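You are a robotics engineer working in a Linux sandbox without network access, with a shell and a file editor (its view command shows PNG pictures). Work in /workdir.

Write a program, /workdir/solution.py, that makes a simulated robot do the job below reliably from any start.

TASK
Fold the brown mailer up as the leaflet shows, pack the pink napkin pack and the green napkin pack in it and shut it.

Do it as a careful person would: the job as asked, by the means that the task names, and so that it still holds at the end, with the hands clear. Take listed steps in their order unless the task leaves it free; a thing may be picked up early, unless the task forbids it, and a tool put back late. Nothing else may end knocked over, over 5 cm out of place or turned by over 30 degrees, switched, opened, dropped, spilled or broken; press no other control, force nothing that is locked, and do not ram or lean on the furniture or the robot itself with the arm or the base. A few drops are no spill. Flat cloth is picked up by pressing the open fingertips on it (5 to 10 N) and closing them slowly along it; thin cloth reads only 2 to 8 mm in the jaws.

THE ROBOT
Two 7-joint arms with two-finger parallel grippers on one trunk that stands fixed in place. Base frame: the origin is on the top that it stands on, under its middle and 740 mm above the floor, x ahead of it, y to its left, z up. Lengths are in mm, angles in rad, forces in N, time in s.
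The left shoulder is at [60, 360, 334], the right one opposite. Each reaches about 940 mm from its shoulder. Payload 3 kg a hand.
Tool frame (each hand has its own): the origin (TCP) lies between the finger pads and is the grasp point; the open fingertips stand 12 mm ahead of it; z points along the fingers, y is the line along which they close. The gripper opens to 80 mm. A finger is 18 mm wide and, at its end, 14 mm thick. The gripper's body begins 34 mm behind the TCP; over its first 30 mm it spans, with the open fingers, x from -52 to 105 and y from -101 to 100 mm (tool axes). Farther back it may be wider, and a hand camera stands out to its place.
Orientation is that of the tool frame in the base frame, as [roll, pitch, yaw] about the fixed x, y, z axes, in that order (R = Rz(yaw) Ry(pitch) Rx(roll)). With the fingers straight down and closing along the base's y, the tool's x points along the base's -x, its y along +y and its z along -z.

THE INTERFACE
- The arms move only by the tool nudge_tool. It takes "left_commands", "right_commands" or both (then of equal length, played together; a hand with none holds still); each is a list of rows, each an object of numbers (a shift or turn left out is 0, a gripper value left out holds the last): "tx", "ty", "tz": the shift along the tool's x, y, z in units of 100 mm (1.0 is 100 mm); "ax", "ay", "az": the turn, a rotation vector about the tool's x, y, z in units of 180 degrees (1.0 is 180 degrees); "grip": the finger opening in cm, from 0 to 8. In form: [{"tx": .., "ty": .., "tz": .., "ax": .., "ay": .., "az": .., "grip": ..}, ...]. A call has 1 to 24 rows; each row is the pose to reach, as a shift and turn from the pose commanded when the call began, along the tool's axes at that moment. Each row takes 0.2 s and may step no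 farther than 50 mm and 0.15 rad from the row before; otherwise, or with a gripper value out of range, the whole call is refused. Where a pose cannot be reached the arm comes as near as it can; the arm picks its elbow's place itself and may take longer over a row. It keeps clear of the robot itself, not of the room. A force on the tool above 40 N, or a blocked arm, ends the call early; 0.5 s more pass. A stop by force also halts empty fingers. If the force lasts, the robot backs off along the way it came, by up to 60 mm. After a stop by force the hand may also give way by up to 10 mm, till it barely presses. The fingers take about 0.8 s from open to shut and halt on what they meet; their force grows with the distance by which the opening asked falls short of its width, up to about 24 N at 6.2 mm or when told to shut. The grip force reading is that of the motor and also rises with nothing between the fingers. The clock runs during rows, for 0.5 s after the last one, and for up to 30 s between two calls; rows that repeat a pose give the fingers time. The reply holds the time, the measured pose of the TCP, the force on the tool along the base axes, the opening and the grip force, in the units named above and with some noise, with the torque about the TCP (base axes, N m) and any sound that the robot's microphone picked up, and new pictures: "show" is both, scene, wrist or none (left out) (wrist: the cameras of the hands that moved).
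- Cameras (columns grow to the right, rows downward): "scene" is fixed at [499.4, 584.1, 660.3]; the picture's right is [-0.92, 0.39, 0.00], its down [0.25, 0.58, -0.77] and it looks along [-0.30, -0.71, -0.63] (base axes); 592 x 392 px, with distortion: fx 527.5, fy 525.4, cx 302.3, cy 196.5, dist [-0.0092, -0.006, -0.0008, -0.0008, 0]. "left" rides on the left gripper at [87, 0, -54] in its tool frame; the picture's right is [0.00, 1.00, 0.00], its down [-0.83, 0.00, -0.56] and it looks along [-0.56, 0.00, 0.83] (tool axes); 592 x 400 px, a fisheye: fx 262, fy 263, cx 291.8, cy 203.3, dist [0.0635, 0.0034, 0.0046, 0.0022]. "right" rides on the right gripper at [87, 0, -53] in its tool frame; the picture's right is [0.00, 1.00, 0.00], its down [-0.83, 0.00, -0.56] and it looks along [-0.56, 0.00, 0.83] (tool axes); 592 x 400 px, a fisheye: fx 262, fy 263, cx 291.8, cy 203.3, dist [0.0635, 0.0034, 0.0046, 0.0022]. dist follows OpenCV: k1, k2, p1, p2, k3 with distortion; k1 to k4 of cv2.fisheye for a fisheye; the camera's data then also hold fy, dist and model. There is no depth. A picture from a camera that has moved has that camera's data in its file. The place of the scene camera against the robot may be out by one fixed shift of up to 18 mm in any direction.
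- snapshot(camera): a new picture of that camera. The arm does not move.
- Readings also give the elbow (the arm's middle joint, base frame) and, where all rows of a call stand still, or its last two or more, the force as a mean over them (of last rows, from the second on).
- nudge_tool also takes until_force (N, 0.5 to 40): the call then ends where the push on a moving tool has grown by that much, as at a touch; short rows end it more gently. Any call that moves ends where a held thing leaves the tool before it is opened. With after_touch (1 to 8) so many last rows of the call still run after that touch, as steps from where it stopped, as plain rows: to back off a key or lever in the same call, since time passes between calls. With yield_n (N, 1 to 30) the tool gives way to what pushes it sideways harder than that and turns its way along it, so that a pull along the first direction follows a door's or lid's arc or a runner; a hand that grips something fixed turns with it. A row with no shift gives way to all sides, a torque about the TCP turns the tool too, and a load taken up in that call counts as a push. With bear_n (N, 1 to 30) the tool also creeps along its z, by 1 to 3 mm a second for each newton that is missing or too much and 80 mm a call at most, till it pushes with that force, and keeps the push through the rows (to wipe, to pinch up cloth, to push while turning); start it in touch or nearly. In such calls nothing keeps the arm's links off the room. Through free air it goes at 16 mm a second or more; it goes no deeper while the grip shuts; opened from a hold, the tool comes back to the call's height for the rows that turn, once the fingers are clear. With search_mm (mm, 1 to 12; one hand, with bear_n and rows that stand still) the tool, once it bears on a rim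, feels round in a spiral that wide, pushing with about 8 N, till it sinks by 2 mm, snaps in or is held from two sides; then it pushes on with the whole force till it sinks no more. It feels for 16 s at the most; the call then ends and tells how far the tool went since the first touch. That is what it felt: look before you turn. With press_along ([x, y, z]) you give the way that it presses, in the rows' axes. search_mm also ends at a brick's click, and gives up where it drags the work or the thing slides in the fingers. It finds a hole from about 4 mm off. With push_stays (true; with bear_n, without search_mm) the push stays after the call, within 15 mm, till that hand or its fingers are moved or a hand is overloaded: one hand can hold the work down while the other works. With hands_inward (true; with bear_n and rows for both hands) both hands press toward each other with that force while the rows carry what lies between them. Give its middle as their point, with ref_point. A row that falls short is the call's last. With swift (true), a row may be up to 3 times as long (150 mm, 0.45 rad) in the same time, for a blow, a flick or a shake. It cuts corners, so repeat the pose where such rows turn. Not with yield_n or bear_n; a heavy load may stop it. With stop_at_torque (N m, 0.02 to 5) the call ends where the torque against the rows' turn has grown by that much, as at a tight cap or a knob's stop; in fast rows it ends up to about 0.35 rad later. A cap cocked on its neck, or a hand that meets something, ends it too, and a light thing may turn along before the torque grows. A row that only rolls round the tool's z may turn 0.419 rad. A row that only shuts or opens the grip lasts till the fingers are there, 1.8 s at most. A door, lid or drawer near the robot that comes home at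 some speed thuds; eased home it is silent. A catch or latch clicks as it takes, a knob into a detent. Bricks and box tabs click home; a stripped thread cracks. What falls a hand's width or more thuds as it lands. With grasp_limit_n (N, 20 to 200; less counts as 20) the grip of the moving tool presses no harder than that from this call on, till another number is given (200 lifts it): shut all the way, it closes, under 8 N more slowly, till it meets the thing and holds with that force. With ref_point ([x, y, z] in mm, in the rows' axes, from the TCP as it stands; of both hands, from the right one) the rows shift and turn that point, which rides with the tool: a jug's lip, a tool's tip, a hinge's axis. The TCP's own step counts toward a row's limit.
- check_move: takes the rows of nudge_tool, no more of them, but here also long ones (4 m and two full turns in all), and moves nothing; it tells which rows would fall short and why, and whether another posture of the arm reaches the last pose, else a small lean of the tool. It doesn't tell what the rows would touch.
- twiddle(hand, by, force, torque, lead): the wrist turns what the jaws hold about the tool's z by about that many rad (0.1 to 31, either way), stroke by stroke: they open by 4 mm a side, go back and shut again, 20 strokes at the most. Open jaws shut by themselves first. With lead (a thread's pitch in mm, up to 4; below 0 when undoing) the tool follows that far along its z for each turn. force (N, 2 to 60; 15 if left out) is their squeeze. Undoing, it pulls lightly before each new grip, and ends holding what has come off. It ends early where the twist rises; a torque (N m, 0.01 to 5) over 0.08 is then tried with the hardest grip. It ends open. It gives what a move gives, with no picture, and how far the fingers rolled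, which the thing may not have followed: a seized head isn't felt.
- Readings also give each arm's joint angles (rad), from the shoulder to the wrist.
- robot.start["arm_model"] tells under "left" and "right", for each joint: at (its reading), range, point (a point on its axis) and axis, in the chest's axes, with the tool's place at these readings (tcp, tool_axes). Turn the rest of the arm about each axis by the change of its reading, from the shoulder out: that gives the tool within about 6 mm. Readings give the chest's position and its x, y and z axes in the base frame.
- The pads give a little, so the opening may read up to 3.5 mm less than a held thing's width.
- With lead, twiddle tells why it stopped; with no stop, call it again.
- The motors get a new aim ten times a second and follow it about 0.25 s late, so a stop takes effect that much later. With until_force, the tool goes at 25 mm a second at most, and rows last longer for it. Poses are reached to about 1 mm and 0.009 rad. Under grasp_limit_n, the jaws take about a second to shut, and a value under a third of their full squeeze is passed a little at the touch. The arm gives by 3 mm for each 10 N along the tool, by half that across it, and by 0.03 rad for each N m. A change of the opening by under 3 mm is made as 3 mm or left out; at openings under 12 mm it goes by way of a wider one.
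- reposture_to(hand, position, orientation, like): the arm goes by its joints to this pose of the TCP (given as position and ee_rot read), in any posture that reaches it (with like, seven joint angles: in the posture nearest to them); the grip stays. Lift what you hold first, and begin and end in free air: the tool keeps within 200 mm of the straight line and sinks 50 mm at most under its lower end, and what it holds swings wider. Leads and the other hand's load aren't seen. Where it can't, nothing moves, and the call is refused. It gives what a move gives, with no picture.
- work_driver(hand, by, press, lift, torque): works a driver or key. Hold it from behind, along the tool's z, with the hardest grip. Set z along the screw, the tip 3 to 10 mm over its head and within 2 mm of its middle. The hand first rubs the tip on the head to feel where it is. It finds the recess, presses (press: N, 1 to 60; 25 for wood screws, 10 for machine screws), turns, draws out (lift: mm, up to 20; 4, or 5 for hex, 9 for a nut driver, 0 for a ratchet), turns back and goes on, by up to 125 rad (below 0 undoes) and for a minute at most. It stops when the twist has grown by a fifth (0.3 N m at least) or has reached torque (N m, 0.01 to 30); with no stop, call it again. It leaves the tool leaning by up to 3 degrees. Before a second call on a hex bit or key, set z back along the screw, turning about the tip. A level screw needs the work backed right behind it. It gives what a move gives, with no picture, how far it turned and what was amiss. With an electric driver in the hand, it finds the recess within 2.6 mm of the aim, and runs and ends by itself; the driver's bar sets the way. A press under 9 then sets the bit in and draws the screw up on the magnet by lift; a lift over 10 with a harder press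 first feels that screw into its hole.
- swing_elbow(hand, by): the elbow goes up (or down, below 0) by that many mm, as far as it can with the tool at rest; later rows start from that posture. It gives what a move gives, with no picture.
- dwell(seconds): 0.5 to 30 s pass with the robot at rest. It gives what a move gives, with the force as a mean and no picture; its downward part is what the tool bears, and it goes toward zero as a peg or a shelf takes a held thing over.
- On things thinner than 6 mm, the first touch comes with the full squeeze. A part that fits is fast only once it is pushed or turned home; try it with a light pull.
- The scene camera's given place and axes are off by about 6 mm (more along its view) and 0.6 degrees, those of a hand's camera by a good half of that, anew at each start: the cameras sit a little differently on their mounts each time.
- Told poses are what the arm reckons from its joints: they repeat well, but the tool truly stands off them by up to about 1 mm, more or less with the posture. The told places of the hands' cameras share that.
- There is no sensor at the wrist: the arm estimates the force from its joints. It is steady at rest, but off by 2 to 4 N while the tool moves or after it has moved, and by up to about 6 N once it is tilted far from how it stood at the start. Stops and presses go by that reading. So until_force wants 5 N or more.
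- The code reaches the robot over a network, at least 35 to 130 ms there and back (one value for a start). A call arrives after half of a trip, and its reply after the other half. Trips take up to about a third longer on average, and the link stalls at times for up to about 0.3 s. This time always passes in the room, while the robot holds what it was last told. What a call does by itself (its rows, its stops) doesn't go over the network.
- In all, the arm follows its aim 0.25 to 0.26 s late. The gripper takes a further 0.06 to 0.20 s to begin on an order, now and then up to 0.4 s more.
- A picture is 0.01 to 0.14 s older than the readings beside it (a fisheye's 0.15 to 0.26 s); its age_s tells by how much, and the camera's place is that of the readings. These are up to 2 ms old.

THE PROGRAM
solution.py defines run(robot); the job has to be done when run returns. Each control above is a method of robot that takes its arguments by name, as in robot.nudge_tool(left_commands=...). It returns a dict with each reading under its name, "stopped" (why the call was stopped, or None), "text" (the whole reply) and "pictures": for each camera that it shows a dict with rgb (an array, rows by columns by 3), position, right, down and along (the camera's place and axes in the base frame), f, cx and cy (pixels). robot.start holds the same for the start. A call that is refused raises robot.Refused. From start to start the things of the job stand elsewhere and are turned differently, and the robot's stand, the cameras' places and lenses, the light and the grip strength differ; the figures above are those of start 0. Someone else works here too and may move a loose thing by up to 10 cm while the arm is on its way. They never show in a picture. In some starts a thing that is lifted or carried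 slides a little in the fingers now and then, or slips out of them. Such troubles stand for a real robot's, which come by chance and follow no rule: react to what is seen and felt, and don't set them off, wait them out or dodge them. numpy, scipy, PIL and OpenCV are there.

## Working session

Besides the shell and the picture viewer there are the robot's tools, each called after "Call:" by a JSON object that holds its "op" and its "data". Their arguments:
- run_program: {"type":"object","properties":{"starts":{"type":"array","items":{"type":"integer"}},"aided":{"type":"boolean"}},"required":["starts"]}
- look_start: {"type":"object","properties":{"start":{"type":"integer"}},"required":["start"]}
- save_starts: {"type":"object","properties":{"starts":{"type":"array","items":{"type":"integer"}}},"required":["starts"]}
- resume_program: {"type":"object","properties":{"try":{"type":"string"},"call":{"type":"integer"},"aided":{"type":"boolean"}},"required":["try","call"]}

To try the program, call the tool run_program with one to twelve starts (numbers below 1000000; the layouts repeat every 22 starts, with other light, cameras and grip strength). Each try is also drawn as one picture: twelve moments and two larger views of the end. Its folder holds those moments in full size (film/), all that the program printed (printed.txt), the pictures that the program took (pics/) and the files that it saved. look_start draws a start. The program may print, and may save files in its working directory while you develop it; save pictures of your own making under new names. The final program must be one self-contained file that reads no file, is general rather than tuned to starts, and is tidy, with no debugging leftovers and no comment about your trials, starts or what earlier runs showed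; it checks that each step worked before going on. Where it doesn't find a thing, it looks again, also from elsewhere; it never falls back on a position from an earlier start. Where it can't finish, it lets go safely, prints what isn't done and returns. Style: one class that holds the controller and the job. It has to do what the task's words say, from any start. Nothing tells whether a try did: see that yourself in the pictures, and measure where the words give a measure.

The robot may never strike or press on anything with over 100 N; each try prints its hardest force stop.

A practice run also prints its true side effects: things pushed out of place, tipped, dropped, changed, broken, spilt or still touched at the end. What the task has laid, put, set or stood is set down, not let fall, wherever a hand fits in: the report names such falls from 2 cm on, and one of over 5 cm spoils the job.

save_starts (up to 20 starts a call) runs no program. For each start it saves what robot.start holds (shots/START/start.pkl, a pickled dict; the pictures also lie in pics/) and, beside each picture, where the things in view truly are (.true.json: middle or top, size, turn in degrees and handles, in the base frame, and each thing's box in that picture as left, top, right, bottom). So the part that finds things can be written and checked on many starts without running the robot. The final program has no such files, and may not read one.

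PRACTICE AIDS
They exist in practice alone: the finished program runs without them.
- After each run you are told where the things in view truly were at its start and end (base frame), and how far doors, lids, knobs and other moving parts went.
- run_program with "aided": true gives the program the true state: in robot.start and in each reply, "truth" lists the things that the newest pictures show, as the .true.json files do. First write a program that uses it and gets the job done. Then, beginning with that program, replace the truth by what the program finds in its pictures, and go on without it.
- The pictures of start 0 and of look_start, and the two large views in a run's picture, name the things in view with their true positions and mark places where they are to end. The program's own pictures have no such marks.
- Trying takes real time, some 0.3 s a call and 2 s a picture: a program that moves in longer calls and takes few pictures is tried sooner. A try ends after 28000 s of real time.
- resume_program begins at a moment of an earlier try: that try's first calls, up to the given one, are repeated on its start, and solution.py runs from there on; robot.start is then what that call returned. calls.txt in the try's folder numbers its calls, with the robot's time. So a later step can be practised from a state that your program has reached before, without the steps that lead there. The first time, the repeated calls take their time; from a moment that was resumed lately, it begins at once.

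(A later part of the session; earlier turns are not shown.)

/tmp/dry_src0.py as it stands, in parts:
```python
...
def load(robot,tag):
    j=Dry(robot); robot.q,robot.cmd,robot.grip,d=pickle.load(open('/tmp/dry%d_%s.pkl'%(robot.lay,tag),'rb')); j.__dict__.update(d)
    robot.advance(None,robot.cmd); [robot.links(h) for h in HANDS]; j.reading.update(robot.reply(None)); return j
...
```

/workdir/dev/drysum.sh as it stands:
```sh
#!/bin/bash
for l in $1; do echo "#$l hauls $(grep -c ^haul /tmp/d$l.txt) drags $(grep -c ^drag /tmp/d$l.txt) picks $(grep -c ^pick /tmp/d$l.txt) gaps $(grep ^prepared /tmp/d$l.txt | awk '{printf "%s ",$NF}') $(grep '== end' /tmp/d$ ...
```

Call:
{"op": "run_program", "data": {"starts": [44,48,49,51,59,61,47,52], "aided": true}}

```text
start 44: the program ran to its end; ended at 1827 s after 879 calls; force stops 1, the hardest at 40 N; side effects: green pack broken; picture: runs/056_start44/film.png
truly, at the start (base frame, mm): brown mailer middle [261.0, -123.0, 2.0], turned 129.0 degrees; pink napkin pack middle [261.0, -488.0, 8.0], turned -128.0 degrees; brown mailer inside top [258.0, -126.0, 3.0], turned 129.0 degrees; green napkin pack middle [152.0, 217.0, 8.0], turned -92.0 degrees; brown mailer left front ear middle [405.0, -163.0, 2.0], turned to -0.0 degrees (shut 90.0, open 0.0); brown mailer front wall middle [330.0, -68.0, 2.0], turned to 0.0 degrees (shut 90.0, open 0.0); brown mailer left wall top middle [362.0, -249.0, 2.0], turned to 0.0 degrees (shut 90.0, open 0.0); brown mailer left inner wall middle [382.0, -274.0, 2.0], turned to 0.0 degrees (shut 90.0, open 0.0); brown mailer left outer wall middle [342.0, -223.0, 2.0], turned to -0.0 degrees (shut 90.0, open 0.0); brown mailer right front ear middle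 [253.0, 26.0, 2.0], turned to -0.0 degrees (shut 90.0, open 0.0); brown mailer left back ear middle [269.0, -272.0, 2.0], turned to 0.0 degrees (shut 90.0, open 0.0)
truly, at the end (base frame, mm): brown mailer middle [290.0, -1.0, 2.0], turned -98.0 degrees; pink napkin pack middle [290.0, -32.0, 11.0], turned -8.0 degrees; brown mailer inside top [294.0, -1.0, 3.0], turned -98.0 degrees; green napkin pack middle [341.0, -580.0, 8.0], turned -91.0 degrees; brown mailer tuck flap middle [340.0, -8.0, 201.0], turned to 0.8 degrees (shut 90.0, open 0.0); brown mailer lid middle [345.0, -9.0, 118.0], turned to 4.2 degrees (shut 90.0, open 0.0); brown mailer left lid wing middle [360.0, 99.0, 119.0], turned to 0.2 degrees (shut 90.0, open 0.0); brown mailer left wall top middle [303.0, 93.0, 61.0], turned to 86.0 degrees (shut 90.0, open 0.0); brown mailer right lid wing middle [330.0, -116.0, 119.0], turned to 0.7 degrees (shut 90.0, open 0.0); brown mailer front wall middle [232.0, 7.0, 31.0], turned to 90.3 degrees (shut 90.0, open 0.0); brown mailer left inner wall middle [303.0, 90.0, 32.0], turned to 93.3 degrees (shut 90.0, open 0.0); brown mailer right wall top middle [277.0, -95.0, 61.0], turned to 88.4 degrees (shut 90.0, open 0.0); brown mailer left outer wall middle [304.0, 97.0, 31.0], turned to 89.5 degrees (shut 90.0, open 0.0); brown mailer left back ear middle [336.0, 89.0, 30.0], turned to 89.5 degrees (shut 90.0, open 0.0); brown mailer back wall middle [349.0, -9.0, 31.0], turned to 89.5 degrees (shut 90.0, open 0.0); brown mailer right inner wall middle [277.0, -91.0, 32.0], turned to 90.9 degrees (shut 90.0, open 0.0)
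truly, parts that move: brown mailer left front ear turns from 90 (shut) to 0 (open) degrees: -0 at the start, -5.8 to 147.4 on the way, 89.5 at the end; brown mailer front wall turns from 90 (shut) to 0 (open) degrees: 0 at the start, 0 to 137.5 on the way, 90.3 at the end; brown mailer left wall top turns from 90 (shut) to 0 (open) degrees: 0 at the start, 0 to 87.7 on the way, 86 at the end; brown mailer left inner wall turns from 90 (shut) to 0 (open) degrees: 0 at the start, 0 to 111.5 on the way, 93.3 at the end; brown mailer left outer wall turns from 90 (shut) to 0 (open) degrees: -0 at the start, -0 to 90.4 on the way, 89.5 at the end; brown mailer right front ear turns from 90 (shut) to 0 (open) degrees: -0 at the start, -5.8 to 149.8 on the way, 89.5 at the end; brown mailer left back ear turns from 90 (shut) to 0 (open) degrees: 0 at the start, -29.7 to 145.9 on the way, 89.5 at the end; brown mailer right inner wall turns from 90 (shut) to 0 (open) degrees: 0 at the start, 0 to 105.4 on the way, 90.9 at the end
Setback (rolling the side walls): the right hand was stopped in row 2 (right hand): the force on the tool passed its limit at 40 N
Setback (packing the green pack): the right hand was stopped in row 6 (right hand): the force on the tool changed by as much as wa
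Setback (packing the green pack): the right hand was stopped in row 7 (right hand): the force on the tool changed by as much as wa
Setback (packing the green pack): the right hand was stopped in row 6 (right hand): the force on the tool changed by as much as wa
Setback (packing the green pack): the right hand was stopped in row 7 (right hand): the force on the tool changed by as much as wa
Setback (packing the green pack): the right hand was stopped in row 7 (right hand): the force on the tool changed by as much as wa
Setback (packing the green pack): the right hand was stopped in row 6 (right hand): the force on the tool changed by as much as wa
NOT DONE packing the green pack did not work
== end: call 879 t1827 cpu162

start 48: the program ran to its end; ended at 1555 s after 725 calls; force stops 1, the hardest at 40 N; side effects: none; picture: runs/056_start48/film.png
truly, at the start (base frame, mm): brown mailer middle [282.0, 36.0, 2.0], turned 86.0 degrees; pink napkin pack middle [128.0, -163.0, 8.0], turned 162.0 degrees; brown mailer inside top [278.0, 36.0, 3.0], turned 86.0 degrees; green napkin pack middle [313.0, 378.0, 8.0], turned 153.0 degrees; brown mailer left front ear middle [361.0, -91.0, 2.0], turned to -0.0 degrees (shut 90.0, open 0.0); brown mailer front wall middle [370.0, 30.0, 2.0], turned to 0.0 degrees (shut 90.0, open 0.0); brown mailer right inner wall middle [295.0, 229.0, 2.0], turned to 0.0 degrees (shut 90.0, open 0.0); brown mailer right front ear middle [377.0, 151.0, 2.0], turned to -0.0 degrees (shut 90.0, open 0.0); brown mailer right wall top middle [293.0, 196.0, 2.0], turned to 0.0 degrees (shut 90.0, open 0.0); brown mailer right outer wall middle [291.0, 164.0, 2.0], turned to -0.0 degrees (shut 90.0, open 0.0);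 brown mailer left outer wall middle [273.0, -92.0, 2.0], turned to -0.0 degrees (shut 90.0, open 0.0); brown mailer left wall top middle [271.0, -125.0, 2.0], turned to 0.0 degrees (shut 90.0, open 0.0); brown mailer left inner wall middle [269.0, -157.0, 2.0], turned to 0.0 degrees (shut 90.0, open 0.0)
truly, at the end (base frame, mm): brown mailer middle [317.0, 27.0, 2.0], turned -5.0 degrees; pink napkin pack middle [349.0, 29.0, 11.0], turned -96.0 degrees; brown mailer inside top [318.0, 31.0, 3.0], turned -5.0 degrees; green napkin pack middle [320.0, 542.0, 8.0], turned 62.0 degrees; brown mailer tuck flap middle [323.0, 92.0, 201.0], turned to 0.8 degrees (shut 90.0, open 0.0); brown mailer right lid wing middle [410.0, 59.0, 120.0], turned to 83.2 degrees (shut 90.0, open 0.0); brown mailer lid middle [323.0, 89.0, 118.0], turned to -1.2 degrees (shut 90.0, open 0.0); brown mailer right wall top middle [412.0, 19.0, 61.0], turned to 86.2 degrees (shut 90.0, open 0.0); brown mailer right inner wall middle [408.0, 19.0, 32.0], turned to 93.0 degrees (shut 90.0, open 0.0); brown mailer right outer wall middle [415.0, 18.0, 31.0], turned to 89.5 degrees (shut 90.0, open 0.0); brown mailer front wall middle [312.0, -31.0, 31.0], turned to 90.1 degrees (shut 90.0, open 0.0); brown mailer left lid wing middle [215.0, 99.0, 119.0], turned to 0.3 degrees (shut 90.0, open 0.0); brown mailer back wall middle [323.0, 87.0, 31.0], turned to 89.2 degrees (shut 90.0, open 0.0); brown mailer left wall top middle [223.0, 36.0, 61.0], turned to 87.8 degrees (shut 90.0, open 0.0); brown mailer left front ear middle [220.0, 4.0, 30.0], turned to 89.5 degrees (shut 90.0, open 0.0); brown mailer left inner wall middle [226.0, 36.0, 32.0], turned to 91.5 degrees (shut 90.0, open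 0.0)
truly, parts that move: brown mailer left front ear turns from 90 (shut) to 0 (open) degrees: -0 at the start, -4.8 to 148.9 on the way, 89.5 at the end; brown mailer front wall turns from 90 (shut) to 0 (open) degrees: 0 at the start, -0.4 to 137 on the way, 90.1 at the end; brown mailer right inner wall turns from 90 (shut) to 0 (open) degrees: 0 at the start, 0 to 108.4 on the way, 93 at the end; brown mailer right front ear turns from 90 (shut) to 0 (open) degrees: -0 at the start, -4.8 to 146.8 on the way, 89.5 at the end; brown mailer right wall top turns from 90 (shut) to 0 (open) degrees: 0 at the start, 0 to 86.7 on the way, 86.2 at the end; brown mailer right outer wall turns from 90 (shut) to 0 (open) degrees: -0 at the start, -0 to 89.9 on the way, 89.5 at the end; brown mailer left outer wall turns from 90 (shut) to 0 (open) degrees: -0 at the start, -1.1 to 90 on the way, 89.5 at the end; brown mailer left wall top turns from 90 (shut) to 0 (open) degrees: 0 at the start, -0.5 to 89.2 on the way, 87.8 at the end
Setback (rolling the side walls): the right hand was stopped in row 2 (right hand): the force on the tool passed its limit at 40 N
NOT DONE the mailer does not look as it should
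== end: call 725 t1555 cpu132

start 49: the program ran to its end; ended at 1725 s after 827 calls; force stops 0; side effects: none; picture: runs/056_start49/film.png
truly, at the start (base frame, mm): brown mailer middle [220.0, 10.0, 2.0], turned 105.0 degrees; pink napkin pack middle [277.0, -331.0, 8.0], turned 103.0 degrees; brown mailer inside top [216.0, 9.0, 3.0], turned 105.0 degrees; green napkin pack middle [250.0, 300.0, 8.0], turned 82.0 degrees; brown mailer right front ear middle [273.0, 150.0, 2.0], turned to -0.0 degrees (shut 90.0, open 0.0); brown mailer front wall middle [305.0, 33.0, 2.0], turned to 0.0 degrees (shut 90.0, open 0.0); brown mailer left front ear middle [335.0, -84.0, 2.0], turned to -0.0 degrees (shut 90.0, open 0.0); brown mailer right outer wall middle [187.0, 134.0, 2.0], turned to -0.0 degrees (shut 90.0, open 0.0); brown mailer left inner wall middle [270.0, -177.0, 2.0], turned to 0.0 degrees (shut 90.0, open 0.0); brown mailer right wall top middle [179.0, 166.0, 2.0], turned to 0.0 degrees (shut 90.0, open 0.0); brown mailer right inner wall middle [170.0, 197.0, 2.0], turned to 0.0 degrees (shut 90.0, open 0.0); brown mailer left wall top middle [261.0, -145.0, 2.0], turned to 0.0 degrees (shut 90.0, open 0.0)
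truly, at the end (base frame, mm): brown mailer middle [336.0, 1.0, 2.0], turned -96.0 degrees; pink napkin pack middle [334.0, -30.0, 11.0], turned -7.0 degrees; brown mailer inside top [340.0, 1.0, 3.0], turned -96.0 degrees; green napkin pack middle [341.0, 35.0, 11.0], turned 173.0 degrees; wooden rail middle [200.0, 1025.0, 8.0], turned 180.0 degrees
truly, parts that move: brown mailer right front ear turns from 90 (shut) to 0 (open) degrees: -0 at the start, -4.3 to 149.8 on the way, 89.5 at the end; brown mailer front wall turns from 90 (shut) to 0 (open) degrees: 0 at the start, -0.1 to 136.8 on the way, 89.2 at the end; brown mailer left front ear turns from 90 (shut) to 0 (open) degrees: -0 at the start, -4.3 to 148.6 on the way, 89.5 at the end; brown mailer right outer wall turns from 90 (shut) to 0 (open) degrees: -0 at the start, -2.1 to 90.4 on the way, 89.5 at the end; brown mailer left inner wall turns from 90 (shut) to 0 (open) degrees: 0 at the start, 0 to 114.6 on the way, 94.2 at the end; brown mailer right wall top turns from 90 (shut) to 0 (open) degrees: 0 at the start, -0.5 to 98.2 on the way, 88 at the end; brown mailer right inner wall turns from 90 (shut) to 0 (open) degrees: 0 at the start, 0 to 109.3 on the way, 91.3 at the end; brown mailer left wall top turns from 90 (shut) to 0 (open) degrees: 0 at the start, 0 to 87 on the way, 85.1 at the end
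Setback (raising the back wall): the left hand fell short of its aim.
Setback (packing the pink pack): the right hand was stopped in row 4 (right hand): the force on the tool changed by as much as was
== end: call 827 t1725 cpu142

start 51: the program ran to its end; ended at 1195 s after 602 calls; force stops 5, the hardest at 41 N; side effects: none; picture: runs/056_start51/film.png
truly, at the start (base frame, mm): brown mailer middle [247.0, 45.0, 2.0], turned 60.0 degrees; pink napkin pack middle [261.0, -336.0, 8.0], turned -173.0 degrees; brown mailer inside top [244.0, 47.0, 3.0], turned 60.0 degrees; green napkin pack middle [236.0, 326.0, 8.0], turned 162.0 degrees; brown mailer right inner wall middle [345.0, 212.0, 2.0], turned to 0.0 degrees (shut 90.0, open 0.0); brown mailer right wall top middle [329.0, 184.0, 2.0], turned to 0.0 degrees (shut 90.0, open 0.0); brown mailer right front ear middle [384.0, 105.0, 2.0], turned to -0.0 degrees (shut 90.0, open 0.0); brown mailer right outer wall middle [312.0, 156.0, 2.0], turned to -0.0 degrees (shut 90.0, open 0.0); brown mailer left front ear middle [261.0, -103.0, 2.0], turned to -0.0 degrees (shut 90.0, open 0.0); brown mailer front wall middle [323.0, 0.0, 2.0], turned to 0.0 degrees (shut 90.0, open 0.0); brown mailer right back ear middle [233.0, 194.0, 2.0], turned to 0.0 degrees (shut 90.0, open 0.0)
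truly, at the end (base frame, mm): brown mailer middle [300.0, -5.0, 2.0], turned -39.0 degrees; pink napkin pack middle [322.0, -537.0, 8.0], turned -120.0 degrees; brown mailer inside top [303.0, -2.0, 3.0], turned -39.0 degrees; green napkin pack middle [320.0, 539.0, 8.0], turned 120.0 degrees; brown mailer tuck flap middle [396.0, 113.0, 178.0], turned to 1.0 degrees (shut 90.0, open 0.0); brown mailer right lid wing middle [457.0, 15.0, 105.0], turned to -1.3 degrees (shut 90.0, open 0.0); brown mailer lid middle [371.0, 83.0, 105.0], turned to -1.4 degrees (shut 90.0, open 0.0); brown mailer right front ear middle [352.0, -97.0, 35.0], turned to 83.1 degrees (shut 90.0, open 0.0); brown mailer right back ear middle [436.0, -29.0, 29.0], turned to 12.9 degrees (shut 90.0, open 0.0); brown mailer right outer wall middle [400.0, -85.0, 2.0], turned to 0.1 degrees (shut 90.0, open 0.0); brown mailer right wall top middle [425.0, -106.0, 2.0], turned to -0.4 degrees (shut 90.0, open 0.0); brown mailer front wall middle [259.0, -56.0, 30.0], turned to 77.6 degrees (shut 90.0, open 0.0); brown mailer right inner wall middle [451.0, -126.0, 2.0], turned to 0.3 degrees (shut 90.0, open 0.0); brown mailer back wall middle [346.0, 51.0, 28.0], turned to 63.1 degrees (shut 90.0, open 0.0); brown mailer left lid wing middle [287.0, 152.0, 105.0], turned to -1.3 degrees (shut 90.0, open 0.0); brown mailer left front ear middle [198.0, 26.0, 35.0], turned to 80.5 degrees (shut 90.0, open 0.0)
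truly, parts that move: brown mailer right inner wall turns from 90 (shut) to 0 (open) degrees: 0 at the start, 0 to 1.2 on the way, 0.3 at the end; brown mailer right wall top turns from 90 (shut) to 0 (open) degrees: 0 at the start, -0.5 to 0.8 on the way, -0.4 at the end; brown mailer right front ear turns from 90 (shut) to 0 (open) degrees: -0 at the start, -1.1 to 149.9 on the way, 83.1 at the end; brown mailer right outer wall turns from 90 (shut) to 0 (open) degrees: -0 at the start, -2 to 0.3 on the way, 0.1 at the end; brown mailer left front ear turns from 90 (shut) to 0 (open) degrees: -0 at the start, -1.1 to 148.2 on the way, 80.5 at the end; brown mailer front wall turns from 90 (shut) to 0 (open) degrees: 0 at the start, 0 to 134.8 on the way, 77.6 at the end; brown mailer right back ear turns from 90 (shut) to 0 (open) degrees: 0 at the start, -3.8 to 25.1 on the way, 12.9 at the end; brown mailer right lid wing turns from 90 (shut) to 0 (open) degrees: 0 at the start, -2.7 to 0.2 on the way, -1.3 at the end
Setback (raising the back wall): the left hand fell short of its aim.
Setback (folding the ears): the left arm was stopped: stopped (right hand): the force on the tool passed its limit at 40 N (the re
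Setback (folding the ears): the left hand was stopped in row 9 (left hand): the force on the tool passed its limit at 40 N (the re
Setback (folding the ears): the left hand was stopped in row 10 (left hand): the force on the tool passed its limit at 40 N (the r
Setback (folding the ears): the right hand was stopped in row 11 (right hand): the force on the tool passed its limit at 41 N (the
Setback (folding the ears): the right hand was stopped in row 12 (right hand): the force on the tool passed its limit at 40 N (the
NOT DONE folding the ears did not work
== end: call 602 t1195 cpu114

start 59: the program ran to its end; ended at 1510 s after 695 calls; force stops 1, the hardest at 40 N; side effects: none; picture: runs/056_start59/film.png
truly, at the start (base frame, mm): brown mailer middle [204.0, -94.0, 2.0], turned 91.0 degrees; pink napkin pack middle [328.0, -456.0, 8.0], turned 131.0 degrees; brown mailer inside top [200.0, -94.0, 3.0], turned 91.0 degrees; green napkin pack middle [139.0, 217.0, 8.0], turned 58.0 degrees; brown mailer front wall middle [292.0, -93.0, 2.0], turned to 0.0 degrees (shut 90.0, open 0.0); brown mailer right front ear middle [289.0, 28.0, 2.0], turned to -0.0 degrees (shut 90.0, open 0.0); brown mailer left front ear middle [293.0, -214.0, 2.0], turned to -0.0 degrees (shut 90.0, open 0.0)
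truly, at the end (base frame, mm): brown mailer middle [295.0, -24.0, 2.0], turned -115.0 degrees; pink napkin pack middle [287.0, -50.0, 11.0], turned -25.0 degrees; brown mailer inside top [299.0, -26.0, 3.0], turned -115.0 degrees; green napkin pack middle [281.0, -580.0, 8.0], turned -120.0 degrees; brown mailer tuck flap middle [328.0, -39.0, 199.0], turned to 1.2 degrees (shut 90.0, open 0.0); brown mailer right lid wing middle [295.0, -144.0, 118.0], turned to 0.4 degrees (shut 90.0, open 0.0); brown mailer lid middle [341.0, -45.0, 117.0], turned to 9.7 degrees (shut 90.0, open 0.0); brown mailer right wall top middle [255.0, -110.0, 61.0], turned to 84.1 degrees (shut 90.0, open 0.0); brown mailer right inner wall middle [257.0, -107.0, 32.0], turned to 95.2 degrees (shut 90.0, open 0.0); brown mailer right outer wall middle [254.0, -113.0, 31.0], turned to 89.6 degrees (shut 90.0, open 0.0); brown mailer left lid wing middle [387.0, 53.0, 118.0], turned to -0.5 degrees (shut 90.0, open 0.0); brown mailer front wall middle [242.0, 1.0, 31.0], turned to 90.2 degrees (shut 90.0, open 0.0); brown mailer left wall top middle [335.0, 62.0, 61.0], turned to 89.4 degrees (shut 90.0, open 0.0); brown mailer back wall middle [349.0, -49.0, 31.0], turned to 89.5 degrees (shut 90.0, open 0.0); wooden rail middle [200.0, 925.0, 8.0], turned -180.0 degrees; brown mailer left inner wall middle [334.0, 59.0, 32.0], turned to 89.9 degrees (shut 90.0, open 0.0)
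truly, parts that move: brown mailer front wall turns from 90 (shut) to 0 (open) degrees: 0 at the start, 0 to 136.1 on the way, 90.2 at the end; brown mailer right front ear turns from 90 (shut) to 0 (open) degrees: -0 at the start, -3.2 to 150.6 on the way, 89.5 at the end; brown mailer left front ear turns from 90 (shut) to 0 (open) degrees: -0 at the start, -3.2 to 151.1 on the way, 89.5 at the end; brown mailer right inner wall turns from 90 (shut) to 0 (open) degrees: 0 at the start, 0 to 111.4 on the way, 95.2 at the end; brown mailer right wall top turns from 90 (shut) to 0 (open) degrees: 0 at the start, -0.5 to 85.6 on the way, 84.1 at the end; brown mailer right outer wall turns from 90 (shut) to 0 (open) degrees: -0 at the start, -1 to 90.4 on the way, 89.6 at the end; brown mailer right back ear turns from 90 (shut) to 0 (open) degrees: 0 at the start, -31.1 to 150.4 on the way, 89.5 at the end; brown mailer left outer wall turns from 90 (shut) to 0 (open) degrees: -0 at the start, -0 to 90.4 on the way, 89.5 at the end
Setback (packing the green pack): there is no place where the arms can do the next step.
Setback (packing the green pack): there is no place where the arms can do the next step.
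Setback (packing the green pack): there is no place where the arms can do the next step.
Setback (packing the green pack): there is no place where the arms can do the next step.
Setback (packing the green pack): there is no place where the arms can do the next step.
Setback (packing the green pack): there is no place where the arms can do the next step.
NOT DONE packing the green pack did not work
== end: call 695 t1510 cpu234

start 61: the program ran to its end; ended at 1605 s after 735 calls; force stops 0; side effects: none; picture: runs/056_start61/film.png
truly, at the start (base frame, mm): brown mailer middle [320.0, 0.0, 2.0], turned 58.0 degrees; pink napkin pack middle [292.0, -387.0, 8.0], turned -48.0 degrees; brown mailer inside top [317.0, 2.0, 3.0], turned 58.0 degrees; green napkin pack middle [293.0, 370.0, 8.0], turned 172.0 degrees; brown mailer right inner wall middle [421.0, 164.0, 2.0], turned to 0.0 degrees (shut 90.0, open 0.0); brown mailer right wall top middle [404.0, 137.0, 2.0], turned to 0.0 degrees (shut 90.0, open 0.0); brown mailer right front ear middle [458.0, 57.0, 2.0], turned to -0.0 degrees (shut 90.0, open 0.0); brown mailer right outer wall middle [387.0, 109.0, 2.0], turned to -0.0 degrees (shut 90.0, open 0.0); brown mailer front wall middle [395.0, -46.0, 2.0], turned to 0.0 degrees (shut 90.0, open 0.0); brown mailer right back ear middle [309.0, 149.0, 2.0], turned to 0.0 degrees (shut 90.0, open 0.0); brown mailer left front ear middle [331.0, -149.0, 2.0], turned to -0.0 degrees (shut 90.0, open 0.0)
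truly, at the end (base frame, mm): brown mailer middle [369.0, -1.0, 2.0], turned -96.0 degrees; pink napkin pack middle [367.0, -33.0, 11.0], turned -7.0 degrees; brown mailer inside top [373.0, -1.0, 3.0], turned -96.0 degrees; green napkin pack middle [375.0, 32.0, 11.0], turned 174.0 degrees; wooden rail middle [250.0, 1025.0, 8.0], turned 180.0 degrees
truly, parts that move: brown mailer right inner wall turns from 90 (shut) to 0 (open) degrees: 0 at the start, 0 to 112.8 on the way, 100.7 at the end; brown mailer right wall top turns from 90 (shut) to 0 (open) degrees: 0 at the start, 0 to 83.2 on the way, 78.5 at the end; brown mailer right front ear turns from 90 (shut) to 0 (open) degrees: -0 at the start, -1.8 to 148.1 on the way, 89.5 at the end; brown mailer right outer wall turns from 90 (shut) to 0 (open) degrees: -0 at the start, -0 to 90.4 on the way, 89.6 at the end; brown mailer front wall turns from 90 (shut) to 0 (open) degrees: 0 at the start, 0 to 135.2 on the way, 89.2 at the end; brown mailer right back ear turns from 90 (shut) to 0 (open) degrees: 0 at the start, -31.1 to 148.5 on the way, 89.5 at the end; brown mailer left front ear turns from 90 (shut) to 0 (open) degrees: -0 at the start, -1.8 to 150.3 on the way, 89.5 at the end; brown mailer right lid wing turns from 90 (shut) to 0 (open) degrees: 0 at the start, 0 to 149.6 on the way, 88.9 at the end
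== end: call 735 t1605 cpu125

start 47: the program ran to its end; ended at 256 s after 160 calls; force stops 0; side effects: none; picture: runs/056_start47/film.png
truly, at the start (base frame, mm): brown mailer middle [165.0, 172.0, 2.0], turned 96.0 degrees; pink napkin pack middle [28.0, -138.0, 8.0], turned -63.0 degrees; brown mailer inside top [161.0, 172.0, 3.0], turned 96.0 degrees; green napkin pack middle [198.0, 529.0, 8.0], turned 50.0 degrees; brown mailer left front ear middle [263.0, 61.0, 2.0], turned to -0.0 degrees (shut 90.0, open 0.0); brown mailer front wall middle [252.0, 181.0, 2.0], turned to 0.0 degrees (shut 90.0, open 0.0)
truly, at the end (base frame, mm): brown mailer middle [165.0, 172.0, 2.0], turned 96.0 degrees; pink napkin pack middle [28.0, -138.0, 8.0], turned -63.0 degrees; brown mailer inside top [161.0, 172.0, 3.0], turned 96.0 degrees; green napkin pack middle [198.0, 529.0, 8.0], turned 50.0 degrees; brown mailer front wall middle [252.0, 181.0, 2.0], turned to 0.0 degrees (shut 90.0, open 0.0); brown mailer back wall middle [76.0, 164.0, 2.0], turned to -0.0 degrees (shut 90.0, open 0.0); brown mailer left outer wall middle [177.0, 45.0, 2.0], turned to -0.0 degrees (shut 90.0, open 0.0); brown mailer right outer wall middle [152.0, 300.0, 2.0], turned to -0.0 degrees (shut 90.0, open 0.0); brown mailer left front ear middle [263.0, 61.0, 2.0], turned to -0.0 degrees (shut 90.0, open 0.0); brown mailer right front ear middle [239.0, 302.0, 2.0], turned to -0.0 degrees (shut 90.0, open 0.0); brown mailer left wall top middle [181.0, 12.0, 2.0], turned to 0.0 degrees (shut 90.0, open 0.0); brown mailer left back ear middle [90.0, 43.0, 2.0], turned to 0.0 degrees (shut 90.0, open 0.0); brown mailer right wall top middle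 [148.0, 333.0, 2.0], turned to 0.0 degrees (shut 90.0, open 0.0); brown mailer right back ear middle [66.0, 284.0, 2.0], turned to 0.0 degrees (shut 90.0, open 0.0); brown mailer left inner wall middle [184.0, -20.0, 2.0], turned to 0.0 degrees (shut 90.0, open 0.0); brown mailer right inner wall middle [145.0, 365.0, 2.0], turned to 0.0 degrees (shut 90.0, open 0.0)
truly, parts that move: brown mailer left front ear turns from 90 (shut) to 0 (open) degrees: -0 at the start, -0 to -0 on the way, -0 at the end; brown mailer front wall turns from 90 (shut) to 0 (open) degrees: 0 at the start, 0 to 0 on the way, 0 at the end; brown mailer right inner wall turns from 90 (shut) to 0 (open) degrees: 0 at the start, 0 to 0 on the way, 0 at the end; brown mailer right wall top turns from 90 (shut) to 0 (open) degrees: 0 at the start, 0 to 0 on the way, 0 at the end; brown mailer right front ear turns from 90 (shut) to 0 (open) degrees: -0 at the start, -0 to -0 on the way, -0 at the end; brown mailer right outer wall turns from 90 (shut) to 0 (open) degrees: -0 at the start, -0 to -0 on the way, -0 at the end; brown mailer left outer wall turns from 90 (shut) to 0 (open) degrees: -0 at the start, -0 to -0 on the way, -0 at the end; brown mailer left wall top turns from 90 (shut) to 0 (open) degrees: 0 at the start, 0 to 0 on the way, 0 at the end
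Setback (laying the pink pack aside): the left arm finds no free way.
Setback (laying the pink pack aside): the left arm finds no free way.
Setback (laying the pink pack aside): the left arm finds no free way.
Setback (laying the pink pack aside): the left arm finds no free way.
NOT DONE laying the pink pack aside did not work
== end: call 160 t256 cpu39

start 52: the program ran to its end; ended at 2250 s after 966 calls; force stops 0; side effects: none; picture: runs/056_start52/film.png
truly, at the start (base frame, mm): brown mailer middle [116.0, 182.0, 2.0], turned 69.0 degrees; pink napkin pack middle [199.0, -88.0, 8.0], turned 57.0 degrees; brown mailer inside top [112.0, 183.0, 3.0], turned 69.0 degrees; green napkin pack middle [59.0, 566.0, 8.0], turned -71.0 degrees
truly, at the end (base frame, mm): brown mailer middle [193.0, -22.0, 2.0], turned 91.0 degrees; pink napkin pack middle [189.0, 10.0, 11.0], turned 1.0 degrees; brown mailer inside top [189.0, -22.0, 3.0], turned 91.0 degrees; green napkin pack middle [191.0, -55.0, 11.0], turned -179.0 degrees
truly, parts that move: brown mailer right inner wall turns from 90 (shut) to 0 (open) degrees: 0 at the start, 0 to 109.6 on the way, 92.6 at the end; brown mailer right wall top turns from 90 (shut) to 0 (open) degrees: 0 at the start, -0.1 to 88.5 on the way, 86.7 at the end; brown mailer right front ear turns from 90 (shut) to 0 (open) degrees: -0 at the start, -5.4 to 149.9 on the way, 89.5 at the end; brown mailer right outer wall turns from 90 (shut) to 0 (open) degrees: -0 at the start, -0 to 90.5 on the way, 89.5 at the end; brown mailer front wall turns from 90 (shut) to 0 (open) degrees: 0 at the start, 0 to 137.3 on the way, 89.2 at the end; brown mailer left front ear turns from 90 (shut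) to 0 (open) degrees: -0 at the start, -5.4 to 150.2 on the way, 89.5 at the end; brown mailer left outer wall turns from 90 (shut) to 0 (open) degrees: -0 at the start, -2 to 90.5 on the way, 89.5 at the end; brown mailer left wall top turns from 90 (shut) to 0 (open) degrees: 0 at the start, -0.5 to 98.2 on the way, 89.3 at the end
Setback (rolling the side walls): the left arm finds no free way.
Setback (rolling the side walls): the left arm finds no free way.
== end: call 966 t2250 cpu596
```

```bash
cd /workdir/runs; sed -n '/== packing the pink/,$p' 056_start44/log.txt | cut -c1-190 | head -90
```

```text
== packing the pink pack: call 504 t1122 cpu110
pick right pink [ 261.4 -487.9   51.3] [-0.1 -0.1 -0.   2.9 -0.8  0.9 -0.3] lean 42
510 above M+0-1-0  |r F-1,0,-0 w80.0
  512 pack pink [ 260.  -490.9   51.5] err [-1.  -2.9 -0.5] z 8.0 tilt 0
513 pick M+0-1-0  |r F-0,2,0 w80.0
514 down M+0-1-0  |r F-0,2,1 w80.0
515 grip M+0-1-0  |r F-0,2,2 w49.8
516 pick M+0-1-0  |r F-0,2,-2 w49.8
set down [ 220. -620.   30.]
519 set_down M+0-1-0  |r F0,2,1 w49.8
520 set_down M+0-1-0  |r F-0,2,-0 w49.8
521 set_down M+0-1-0  |r F-0,2,-0 w79.8
522 above M+0-1-0  |r F0,1,-0 w79.8
  524 pack pink [ 220.2 -621.1   29.6] err [-1.8 -2.1 -0.4] z 8.0 tilt 0
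529 find[0.0] [245.5  78.5  22.8] err [0.6 0.3 0.2] fw=90-6 lwt=86+3 liw=93-3 
prepared right side None [245.5  78.5  22.8] hold [] cpu0 gap 12
pick right pink [ 220.2 -621.1   29.6] [-0.5 -0.2 -0.5  3.  -0.3  0.3  1.9] lean 0
533 above M+1+0+0  |r F2,2,-0 w79.8
  535 pack pink [ 222.7 -621.3   29.7] err [ 0.7 -2.3 -0.3] z 8.0 tilt 0
536 pick M+1+0+0  |r F-1,-0,1 w79.8
537 down M+1+0+0  |r F-1,2,1 w79.8
538 grip M+1+0+0  |r F-0,1,1 w49.7
539 pick M+1+0+0  |r F0,1,-0 w49.7
  544 load [-28.2   0.   17.8] taken [-22.   0.   8.] turn 3 true (array([-22.2,  -0.1,  10.1]), 4)
  546 glance [ 1.2 -0.2  0.2] 0.000 0.000 true [0.5 0.5 0.2]
547 stow M+1+0+0  |r F0,0,-0 w49.7
548 down M+1+0+0  |r F1,2,0 w49.7
549 snug M+0+2+0  |r F1,0,-0 w49.7
550 stow M+0+2+0  |r F1,1,0 w59.8
551 away M+0+2+0  |r F-0,1,-1 w59.8
  555 pack pink [276.4  93.6 112.1] err [ 5.4 -2.4 -0.9] z 11.0 tilt 0
558 find[0.0] [245.   80.2  22.9] err [-0.1 -0.1  0.1] fw=90-5 lwt=86+3 liw=93-3 
== packing the green pack: call 558 t1213 cpu114
prepared right side None [245.   80.2  22.9] hold [] cpu0 gap 12
pick right green [ 337.4 -579.5   89.6] [-0.6 -0.1  0.   2.9  0.   0.3  1. ] lean 0
562 above M-0-0+0  |r F0,2,0 w79.7
  564 pack green [ 344.6 -582.3   89.7] err [ 3.6 -2.3 -0.3] z 8.0 tilt 0
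565 pick M-0-0+0  |r F1,2,-0 w79.7
566 down M-0-0+0  |r F1,1,2 w79.7
567 grip M-0-0+0  |r F0,1,2 w46.2
568 pick M-0-0+0  |r F-1,1,-2 w46.1
   posture right off 0.35 False
   posture right off 0.18 False
   posture right off 0.18 True
  573 load [-30.8   0.   19.1] taken [-22.   0.   8.] turn 3 true (array([-21.4,  -1. ,   8.4]), 1)
  575 glance [-0.7 -1.3 -0.3] 0.027 0.027 true [-0.  -0.2  0.1]
576 stow M-0-0+0  |r F0,-0,0 w46.1
577 down M-0-0+0  |r F-0,0,3 w46.1
Setback (packing the green pack): the right hand was stopped in row 6 (right hand): the force on the tool changed by as much as was asked; the commanded pose now lies on the row's line, as f
578 rise M-0-0+0  |r F-0,2,-1 w46.1
set down [ 340. -580.  270.]
   posture right off 0.22 False
   posture right off 0.44 False
   posture right off 0.44 True
583 set_down M-0-0+0  |r F1,1,0 w46.1
584 set_down M-0-0+0  |r F1,1,-1 w46.1
585 set_down M-0-0+0  |r F0,1,-1 w80.0
586 above M-0-0+0  |r F0,1,0 w80.0
  593 pack green [ 339.  -577.    92.1] err [-2.   5.   3.1] z 8.0 tilt 0
596 find[0.0] [244.5  81.7  23.2] err [-0.2 -1.7 -0.2] fw=91-6 lwt=86+3 liw=93-3 
haul right [244.5  81.7  23.2] [259.8  60.8  23.2] [275.   40.   23.2]
   posture right off 0.15 False
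   posture right off 0.15 True
  605 glance [ 1.9 -1.3  0.3] 0.006 0.006 true [ 0.5 -1.7 -0.2]
606 take_hold M-0-2-0  |r F1,1,1 w72.0
607 close M-0+1-0  |r F1,-0,-1 w2.5
608 grip M-0+1-0  |r F1,0,-0 w2.6
609 haul M+12-50-0  |r F1,2,-0 w2.6
610 leave_hold M+0+0-0  |r F1,2,-0 w71.6
611 leave_hold M+0+0-0  |r F-0,1,-1 w71.6
614 find[0.0] [275.1  40.3  22.9] err [-0.2 -0.2  0.1] fw=90-5 lwt=86+3 liw=93-3 
prepared right side None [275.1  40.3  22.9] hold [] cpu9 gap 11
pick right green [ 339.  -577.    92.1] [-0.6 -0.1 -0.   2.9  0.   0.3  0.9] lean 0
617 above M-0-0+0  |r F1,1,0 w79.6
  619 pack green [ 344.6 -583.5   89.2] err [ 3.6 -1.5  0.2] z 8.0 tilt 0
620 pick M-0-0+0  |r F0,0,-1 w79.6
621 down M-0-0+0  |r F-0,1,2 w79.6
622 grip M-0-0+0  |r F-0,1,2 w45.8
623 pick M-0-0+0  |r F-1,0,-1 w45.8
   posture right off 0.37 False
  628 load [-31.8   0.   23.1] taken [-22.   0.   8.] turn 1 true (array([-20.4,  -0.4,  10.3]), 5)
  630 glance [-0.4 -1.4 -0.3] 0.034 0.034 true [-0.1 -0.3  0.1]
631 stow M-0-0+0  |r F0,-1,-0 w45.7
632 down M-0-0+0  |r F-1,1,1 w45.7
Setback (packing the green pack): the right hand was stopped in row 7 (right hand): the force on the tool changed by as much as was asked; the commanded pose now lies on the row's line, as f
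633 rise M-0-0+0  |r F-1,2,-1 w45.7
set down [ 340. -580.  270.]
   posture right off 0.25 False
   posture right off 0.50 False
   posture right off 0.77 False
```

```bash
cd /workdir/runs; sed -n '/== packing the pink/,$p' 056_start48/log.txt | cut -c1-190 | head -90; cd /workdir/dev; ./drysum.sh "0 1 2 3 4 5 6 7 8 9 10 11 12 13 15 16 18 21" 3 2>/dev/null
```

```text
== packing the pink pack: call 620 t1342 cpu109
pick left pink [218.3 626.3  15.1] [-1.  -0.1 -0.   3.   0.   0.3 -3.5] lean 0
   posture left off 0.28 False
624 above M-1-2+0 rw=83 |l F1,-1,0 w79.7
  626 pack pink [216.8 624.8  15.6] err [-0.2 -0.2 -0.4] z 8.0 tilt 0
627 pick M-1-2+0  |l F-0,-0,2 w79.7
628 down M-1-2+0  |l F-1,1,3 w79.7
629 grip M-1-2+0  |l F-1,1,3 w54.2
630 pick M-1-2+0  |l F-2,1,2 w54.2
set down [220. 620. 180.]
633 set_down M-1-2+0  |l F-0,1,1 w53.9
634 set_down M-1-2+0  |l F-0,1,0 w53.9
635 set_down M-1-2+0  |l F-0,1,0 w80.0
636 above M-1-2+0  |l F-1,1,1 w80.0
  638 pack pink [221.1 623.3   7.2] err [ 1.1  0.3 -1.8] z 8.0 tilt 0
651 find[0.04, 0.061, 0.059] [318.6  25.1  -6.3] err [-1.3 -2.3  0.3] ld=-1+3 lbe=90-3 rbe=90-3 row=90+3 rwt=86+4 riw=93-3 rw=83-83 BAD
pick left pink [221.1 623.3   7.2] [-1.  -0.1 -0.   3.   0.   0.3  2. ] lean 0
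   posture left off 0.27 False
655 above M-1-2+0  |l F2,1,1 w80.0
  657 pack pink [219.4 622.5   8.2] err [-0.6 -0.5 -0.8] z 8.0 tilt 0
658 pick M-1-2+0  |l F0,1,2 w80.0
659 down M-1-2+0  |l F-0,1,1 w80.0
660 grip M-1-2+0  |l F-0,0,1 w55.2
661 pick M-1-2+0  |l F2,1,1 w54.9
set down [220. 620. 270.]
665 set_down M-1-2+0  |l F0,1,1 w54.9
666 set_down M-1-2+0  |l F0,1,-1 w54.9
667 set_down M-1-2+0  |l F0,1,-0 w80.0
668 above M-1-2+0  |l F-1,0,-1 w80.0
  670 pack pink [222.8 621.   82.1] err [ 0.8  1.  -0.9] z 8.0 tilt 0
684 find[0.04, 0.061, 0.06] [318.6  25.3  -6.3] err [-1.3 -2.4  0.3] ld=-1+3 lbe=90-3 rbe=90-3 row=90+3 rwt=86+4 riw=93-3 rw=83-83 BAD
prepared left side None [318.6  25.3  -6.3] hold [] cpu0 gap 14
pick left pink [222.8 621.   82.1] [-1.  -0.1 -0.   3.   0.   0.3 -2.7] lean 0
   posture left off 0.30 False
689 above M-1-2+0  |l F-1,-0,2 w80.0
  691 pack pink [223.8 618.9  81.8] err [ 1.8 -1.1 -1.2] z 8.0 tilt 0
692 pick M-1-2+0  |l F1,2,2 w80.0
693 down M-1-2+0  |l F0,0,1 w80.0
694 grip M-1-2+0  |l F0,0,1 w49.3
695 pick M-1-2+0  |l F-0,1,0 w49.3
   posture left off 0.77 False
  702 load [-27.4   0.   15.5] taken [-22.   0.   8.] turn 2 true (array([-21.6,   0.7,   8.2]), 0)
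  704 glance [ 0.6 -2.2  0.1] 0.070 0.069 true [-1.6 -2.3  0.3]
705 stow M-1-2+0  |l F-0,1,0 w49.6
706 down M-1-2+0  |l F0,1,-0 w49.6
707 snug M-2+2+1  |l F1,1,-1 w49.6
708 stow M-2+2+1  |l F0,1,-0 w60.5
709 away M-2+2+1  |l F-0,1,0 w60.5
  714 pack pink [353.2  26.9  82.5] err [ 4.2 -2.1 -1.5] z 11.0 tilt 0
NOT DONE the mailer does not look as it should
== end: call 725 t1555 cpu132
#0 hauls 6 drags 2 picks 4 gaps 14 22 17 25 21 23 19 21 22 8 15 15 5 6 24   call 551 t1238 cpu237
      !! {'right q7': 2.07}
      !! {'right q7': 2.08}
#1 hauls 9 drags 1 picks 4 gaps 23 22 13 20 21 25 27 23 21 6 15 15 8 6 25   call 555 t1275 cpu283
      !! {'right short': 4.0}
#2 hauls 8 drags 2 picks 4 gaps 29 26 26 25 12 20 22 21 23 24 8 15 15 8 8 24   call 593 t1346 cpu247
      !! {'left q2': 1.73, 'left short': 28.0}
Setback (raising the back wall): the left hand fell short of its aim.
      !! {'left short': 27.0, 'left q2': 1.73, 'left q4': 0.1}
#3 hauls 11 drags 2 picks 8 gaps 13 19 14 20 20 22 25 5 23 4 15   call 576 t1232 cpu179
      !! {'right q4': 3.02}
      !! {'right_l6_0|tuck flap': -3.0}
      !! {'left q4': 3.02}
#4 hauls 7 drags 1 picks 8 gaps 19 26 25 16 20 21 27 23 25 8   call 501 t1085 cpu112
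      !! {'left short': 11.0}
NOT DONE packing the pink pack did not work
#5 hauls 10 drags 1 picks 4 gaps 20 21 23 20 21 21 20 20 24 8 15 15 8 8 27   call 563 t1290 cpu231
      !! {'left q5': 2.86}
      !! {'left q5': 2.84}
#6 hauls 10 drags 2 picks 4 gaps 27 23 22 22 20 18 19 27 23 29 2 15 15 8 7 15   call 589 t1319 cpu214
      !! {'right short': 26.0, 'right q2': 1.73}
Setback (raising the back wall): the right hand fell short of its aim.
      !! {'right short': 24.0, 'right q2': 1.73, 'right q4': 0.1}
#7 hauls 7 drags 1 picks 4 gaps 31 25 23 25 11 21 24 14 26 8 15 15 5 6 27   call 538 t1217 cpu207
      !! {'right q7': -3.65}
      !! {'right q7': -3.63}
      !! {'right short': 36.0, 'right q1': 2.86, 'right_l5_1|right_l1_0': -8.0, 'right_l5_2|right_l1_0': -8.0}
#8 hauls 11 drags 2 picks 1 gaps 16 19 14 20 20 20 25 6 16 3   call 488 t1057 cpu913
      !! {'left q4': 3.02}
      !! {'left_l6_0|tuck flap': -1.0, 'left q4': 3.02}
      !! {'left q4': 3.02, 'left_l6_0|tuck flap': -1.0}
#9 hauls 11 drags 2 picks 4 gaps 24 26 20 20 21 21 28 17 22 8 15 15 8 7 17   call 620 t1387 cpu294
      !! {'left_l6_0|tuck flap': -10.0}
      !! {'right_l5_1|post2': -4.0, 'right_l5_2|post2': -16.0}
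      !! {'left_l5_2|right_l5_1': -4.0, 'left_l5_2|right_l5_2': -6.0}
#10 hauls 10 drags 2 picks 4 gaps 32 24 20 23 21 18 23 24 27 8 10 12 6 8 23   call 598 t1376 cpu227
      !! {'left_palm|post1': -11.0}
      !! {'left_palm|post1': -9.0}
      !! {'right_l5_2|post2': -3.0}
#11 hauls 6 drags 1 picks 4 gaps 32 22 17 25 20 21 20 19 24 4 15 15 8 8 23   call 528 t1190 cpu257
      !! {'left_l6_0|right_l5_2': 3.0}
      !! {'left_l6_0|right_l5_2': -11.0}
      !! {'left_l6_0|right_l5_2': 0.0}
#12 hauls 16 drags 2 picks 4 gaps 15 19 13 20 22 21 20 6 22 8 13 15 5 5 23   call 691 t1506 cpu318
      !! {'right_l6_0|tuck flap': -9.0}
      !! {'right q4': 3.02}
      !! {'left_palm|post1': 4.0}
#13 hauls 9 drags 1 picks 4 gaps 23 24 17 20 22 25 18 20 22 8 15 15 8 8 24   call 552 t1262 cpu299
      !! {'right_l6_0|tuck flap': 0.0}
      !! {'left_l6_0|tuck flap': -1.0}
      !! {'left_l6_0|tuck flap': -2.0}
#15 hauls 8 drags 2 picks 3 gaps 25 25 25 20 22 20 22 21 28 5 15 15 8 8 24   call 545 t1244 cpu319
      !! {'left_l6_0|right_l5_2': -1.0}
      !! {'right_l5_1|right_l1_0': 6.0}
      !! {'right_l6_0|tuck flap': -3.0}
#16 hauls 13 drags 2 picks 8 gaps 12 19 11 20 20 9 24 4 21 6 15   call 606 t1263 cpu182
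      !! {'left q4': 3.02, 'left_l5_2|post2': 0.0}
      !! {'left_l5_2|post2': 1.0}
      !! {'left_l5_2|post2': 1.0, 'left_l6_0|right_l5_2': 4.0}
#18 hauls 6 drags 2 picks 4 gaps 32 25 27 25 12 21 28 14 26 8 15 15 6 8 27   call 532 t1251 cpu209
      !! {'left q4': 3.03}
      !! {'left q4': 3.02}
#21 hauls 9 drags 2 picks 4 gaps 29 20 19 20 21 19 19 16 24 8 15 12 5 6 19   call 598 t1338 cpu246
      !! {'left_palm|post1': 3.0}
      !! {'left_palm|post1': 4.0}
      !! {'left_palm|post1': 5.0}
```

```bash
cd /workdir/runs; grep -n -A9 "^pick.*green" 056_start44/log.txt | cut -c1-150 | head -22; for d in 056_* 048_*; do echo "$d $(awk '/^pick/{c=$3; l=$NF} /grip M/&&c{printf "%s(%s):%s ",c,l,$NF; c=""}' $d/log.txt)"; done; python3 - <<'E'
import json,glob
for s in (0,22,4,26,1,23):
    T=json.load(open(f'/workdir/shots/{s}/pics/000_scene.true.json'))['things']
    print(s,[(t['name'],t.get('size')) for t in T if 'pack' in t['name']])
E
cat 056_start44/printed.txt | tail -5; ls 056_start44
```

```text
7:pick right green [151.8 217.5  88.2] [ 0.8  0.5  0.6  2.2 -0.5  0.6  0.2] lean 0
8-38 above M+1-0+0  |r F0,-0,0 w80.0
9-  40 pack green [151.1 217.4  87.9] err [-0.9  0.4 -0.1] z 8.0 tilt 0
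10-41 pick M+1-0+0  |r F1,1,1 w80.0
11-42 down M+1-0+0  |r F2,-1,1 w80.0
12-   heard crack
13-43 grip M+1-0+0  |r F2,-2,3 w46.3
14-44 pick M+1-0+0  |r F0,-1,-0 w46.3
15-set down [ 340. -580.   90.]
16-48 set_down M+1-0+0  |r F2,0,1 w46.3
--
273:pick right green [ 337.4 -579.5   89.6] [-0.6 -0.1  0.   2.9  0.   0.3  1. ] lean 0
274-562 above M-0-0+0  |r F0,2,0 w79.7
275-  564 pack green [ 344.6 -582.3   89.7] err [ 3.6 -2.3 -0.3] z 8.0 tilt 0
276-565 pick M-0-0+0  |r F1,2,-0 w79.7
277-566 down M-0-0+0  |r F1,1,2 w79.7
278-567 grip M-0-0+0  |r F0,1,2 w46.2
279-568 pick M-0-0+0  |r F-1,1,-2 w46.1
280-   posture right off 0.35 False
281-   posture right off 0.18 False
282-   posture right off 0.18 True
--
056_start44 green(0):w46.3 pink(42):w49.8 pink(0):w49.7 green(0):w46.2 green(0):w45.8 green(0):w45.7 green(0):w45.5 green(0):w45.5 green(0):w45.7 
056_start47 
056_start48 green(25):w49.3 pink(0):w55.2 pink(0):w54.2 pink(0):w55.2 pink(0):w49.3 
056_start49 pink(42):w49.9 green(42):w49.2 pink(42):w49.9 pink(0):w49.9 green(0):w49.4 
056_start51 pink(25):w49.1 green(42):w48.7 
056_start52 pink(0):w49.9 pink(0):w50.2 green(25):w50.0 green(0):w50.0 
056_start59 green(25):w50.2 pink(0):w50.0 
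056_start61 pink(25):w50.2 green(25):w50.2 pink(0):w50.2 green(0):w50.2 
048_start44 green(0):w50.0 
048_start45 green(42):w49.7 pink(42):w49.1 
048_start48 green(25):w49.0 pink(0):w49.6 
048_start49 pink(42):w49.9 green(42):w49.4 
048_start51 pink(25):w49.1 green(42):w48.9 
048_start55 pink(42):w50.2 green(0):w50.2 pink(0):w50.2 green(0):w50.2 
048_start59 green(25):w50.2 
048_start61 pink(25):w50.2 green(25):w50.1 
0 [('pink napkin pack', [105.0, 52.0, 16.0]), ('green napkin pack', [105.0, 52.0, 16.0])]
22 [('pink napkin pack', [105.0, 52.0, 16.0]), ('green napkin pack', [105.0, 52.0, 16.0])]
4 [('pink napkin pack', [105.0, 52.0, 16.0]), ('green napkin pack', [105.0, 52.0, 16.0])]
26 [('pink napkin pack', [105.0, 52.0, 16.0]), ('green napkin pack', [105.0, 52.0, 16.0])]
1 [('pink napkin pack', [105.0, 52.0, 16.0]), ('green napkin pack', [105.0, 52.0, 16.0])]
23 [('pink napkin pack', [105.0, 52.0, 16.0]), ('green napkin pack', [105.0, 52.0, 16.0])]
Setback (packing the green pack): the right hand was stopped in row 7 (right hand): the force on the tool changed by as much as wa
Setback (packing the green pack): the right hand was stopped in row 7 (right hand): the force on the tool changed by as much as wa
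Setback (packing the green pack): the right hand was stopped in row 6 (right hand): the force on the tool changed by as much as wa
NOT DONE packing the green pack did not work
== end: call 879 t1827 cpu162
calls.txt
film
film.png
log.txt
pics
printed.txt
shots.pkl
solution.py
state.pkl
```

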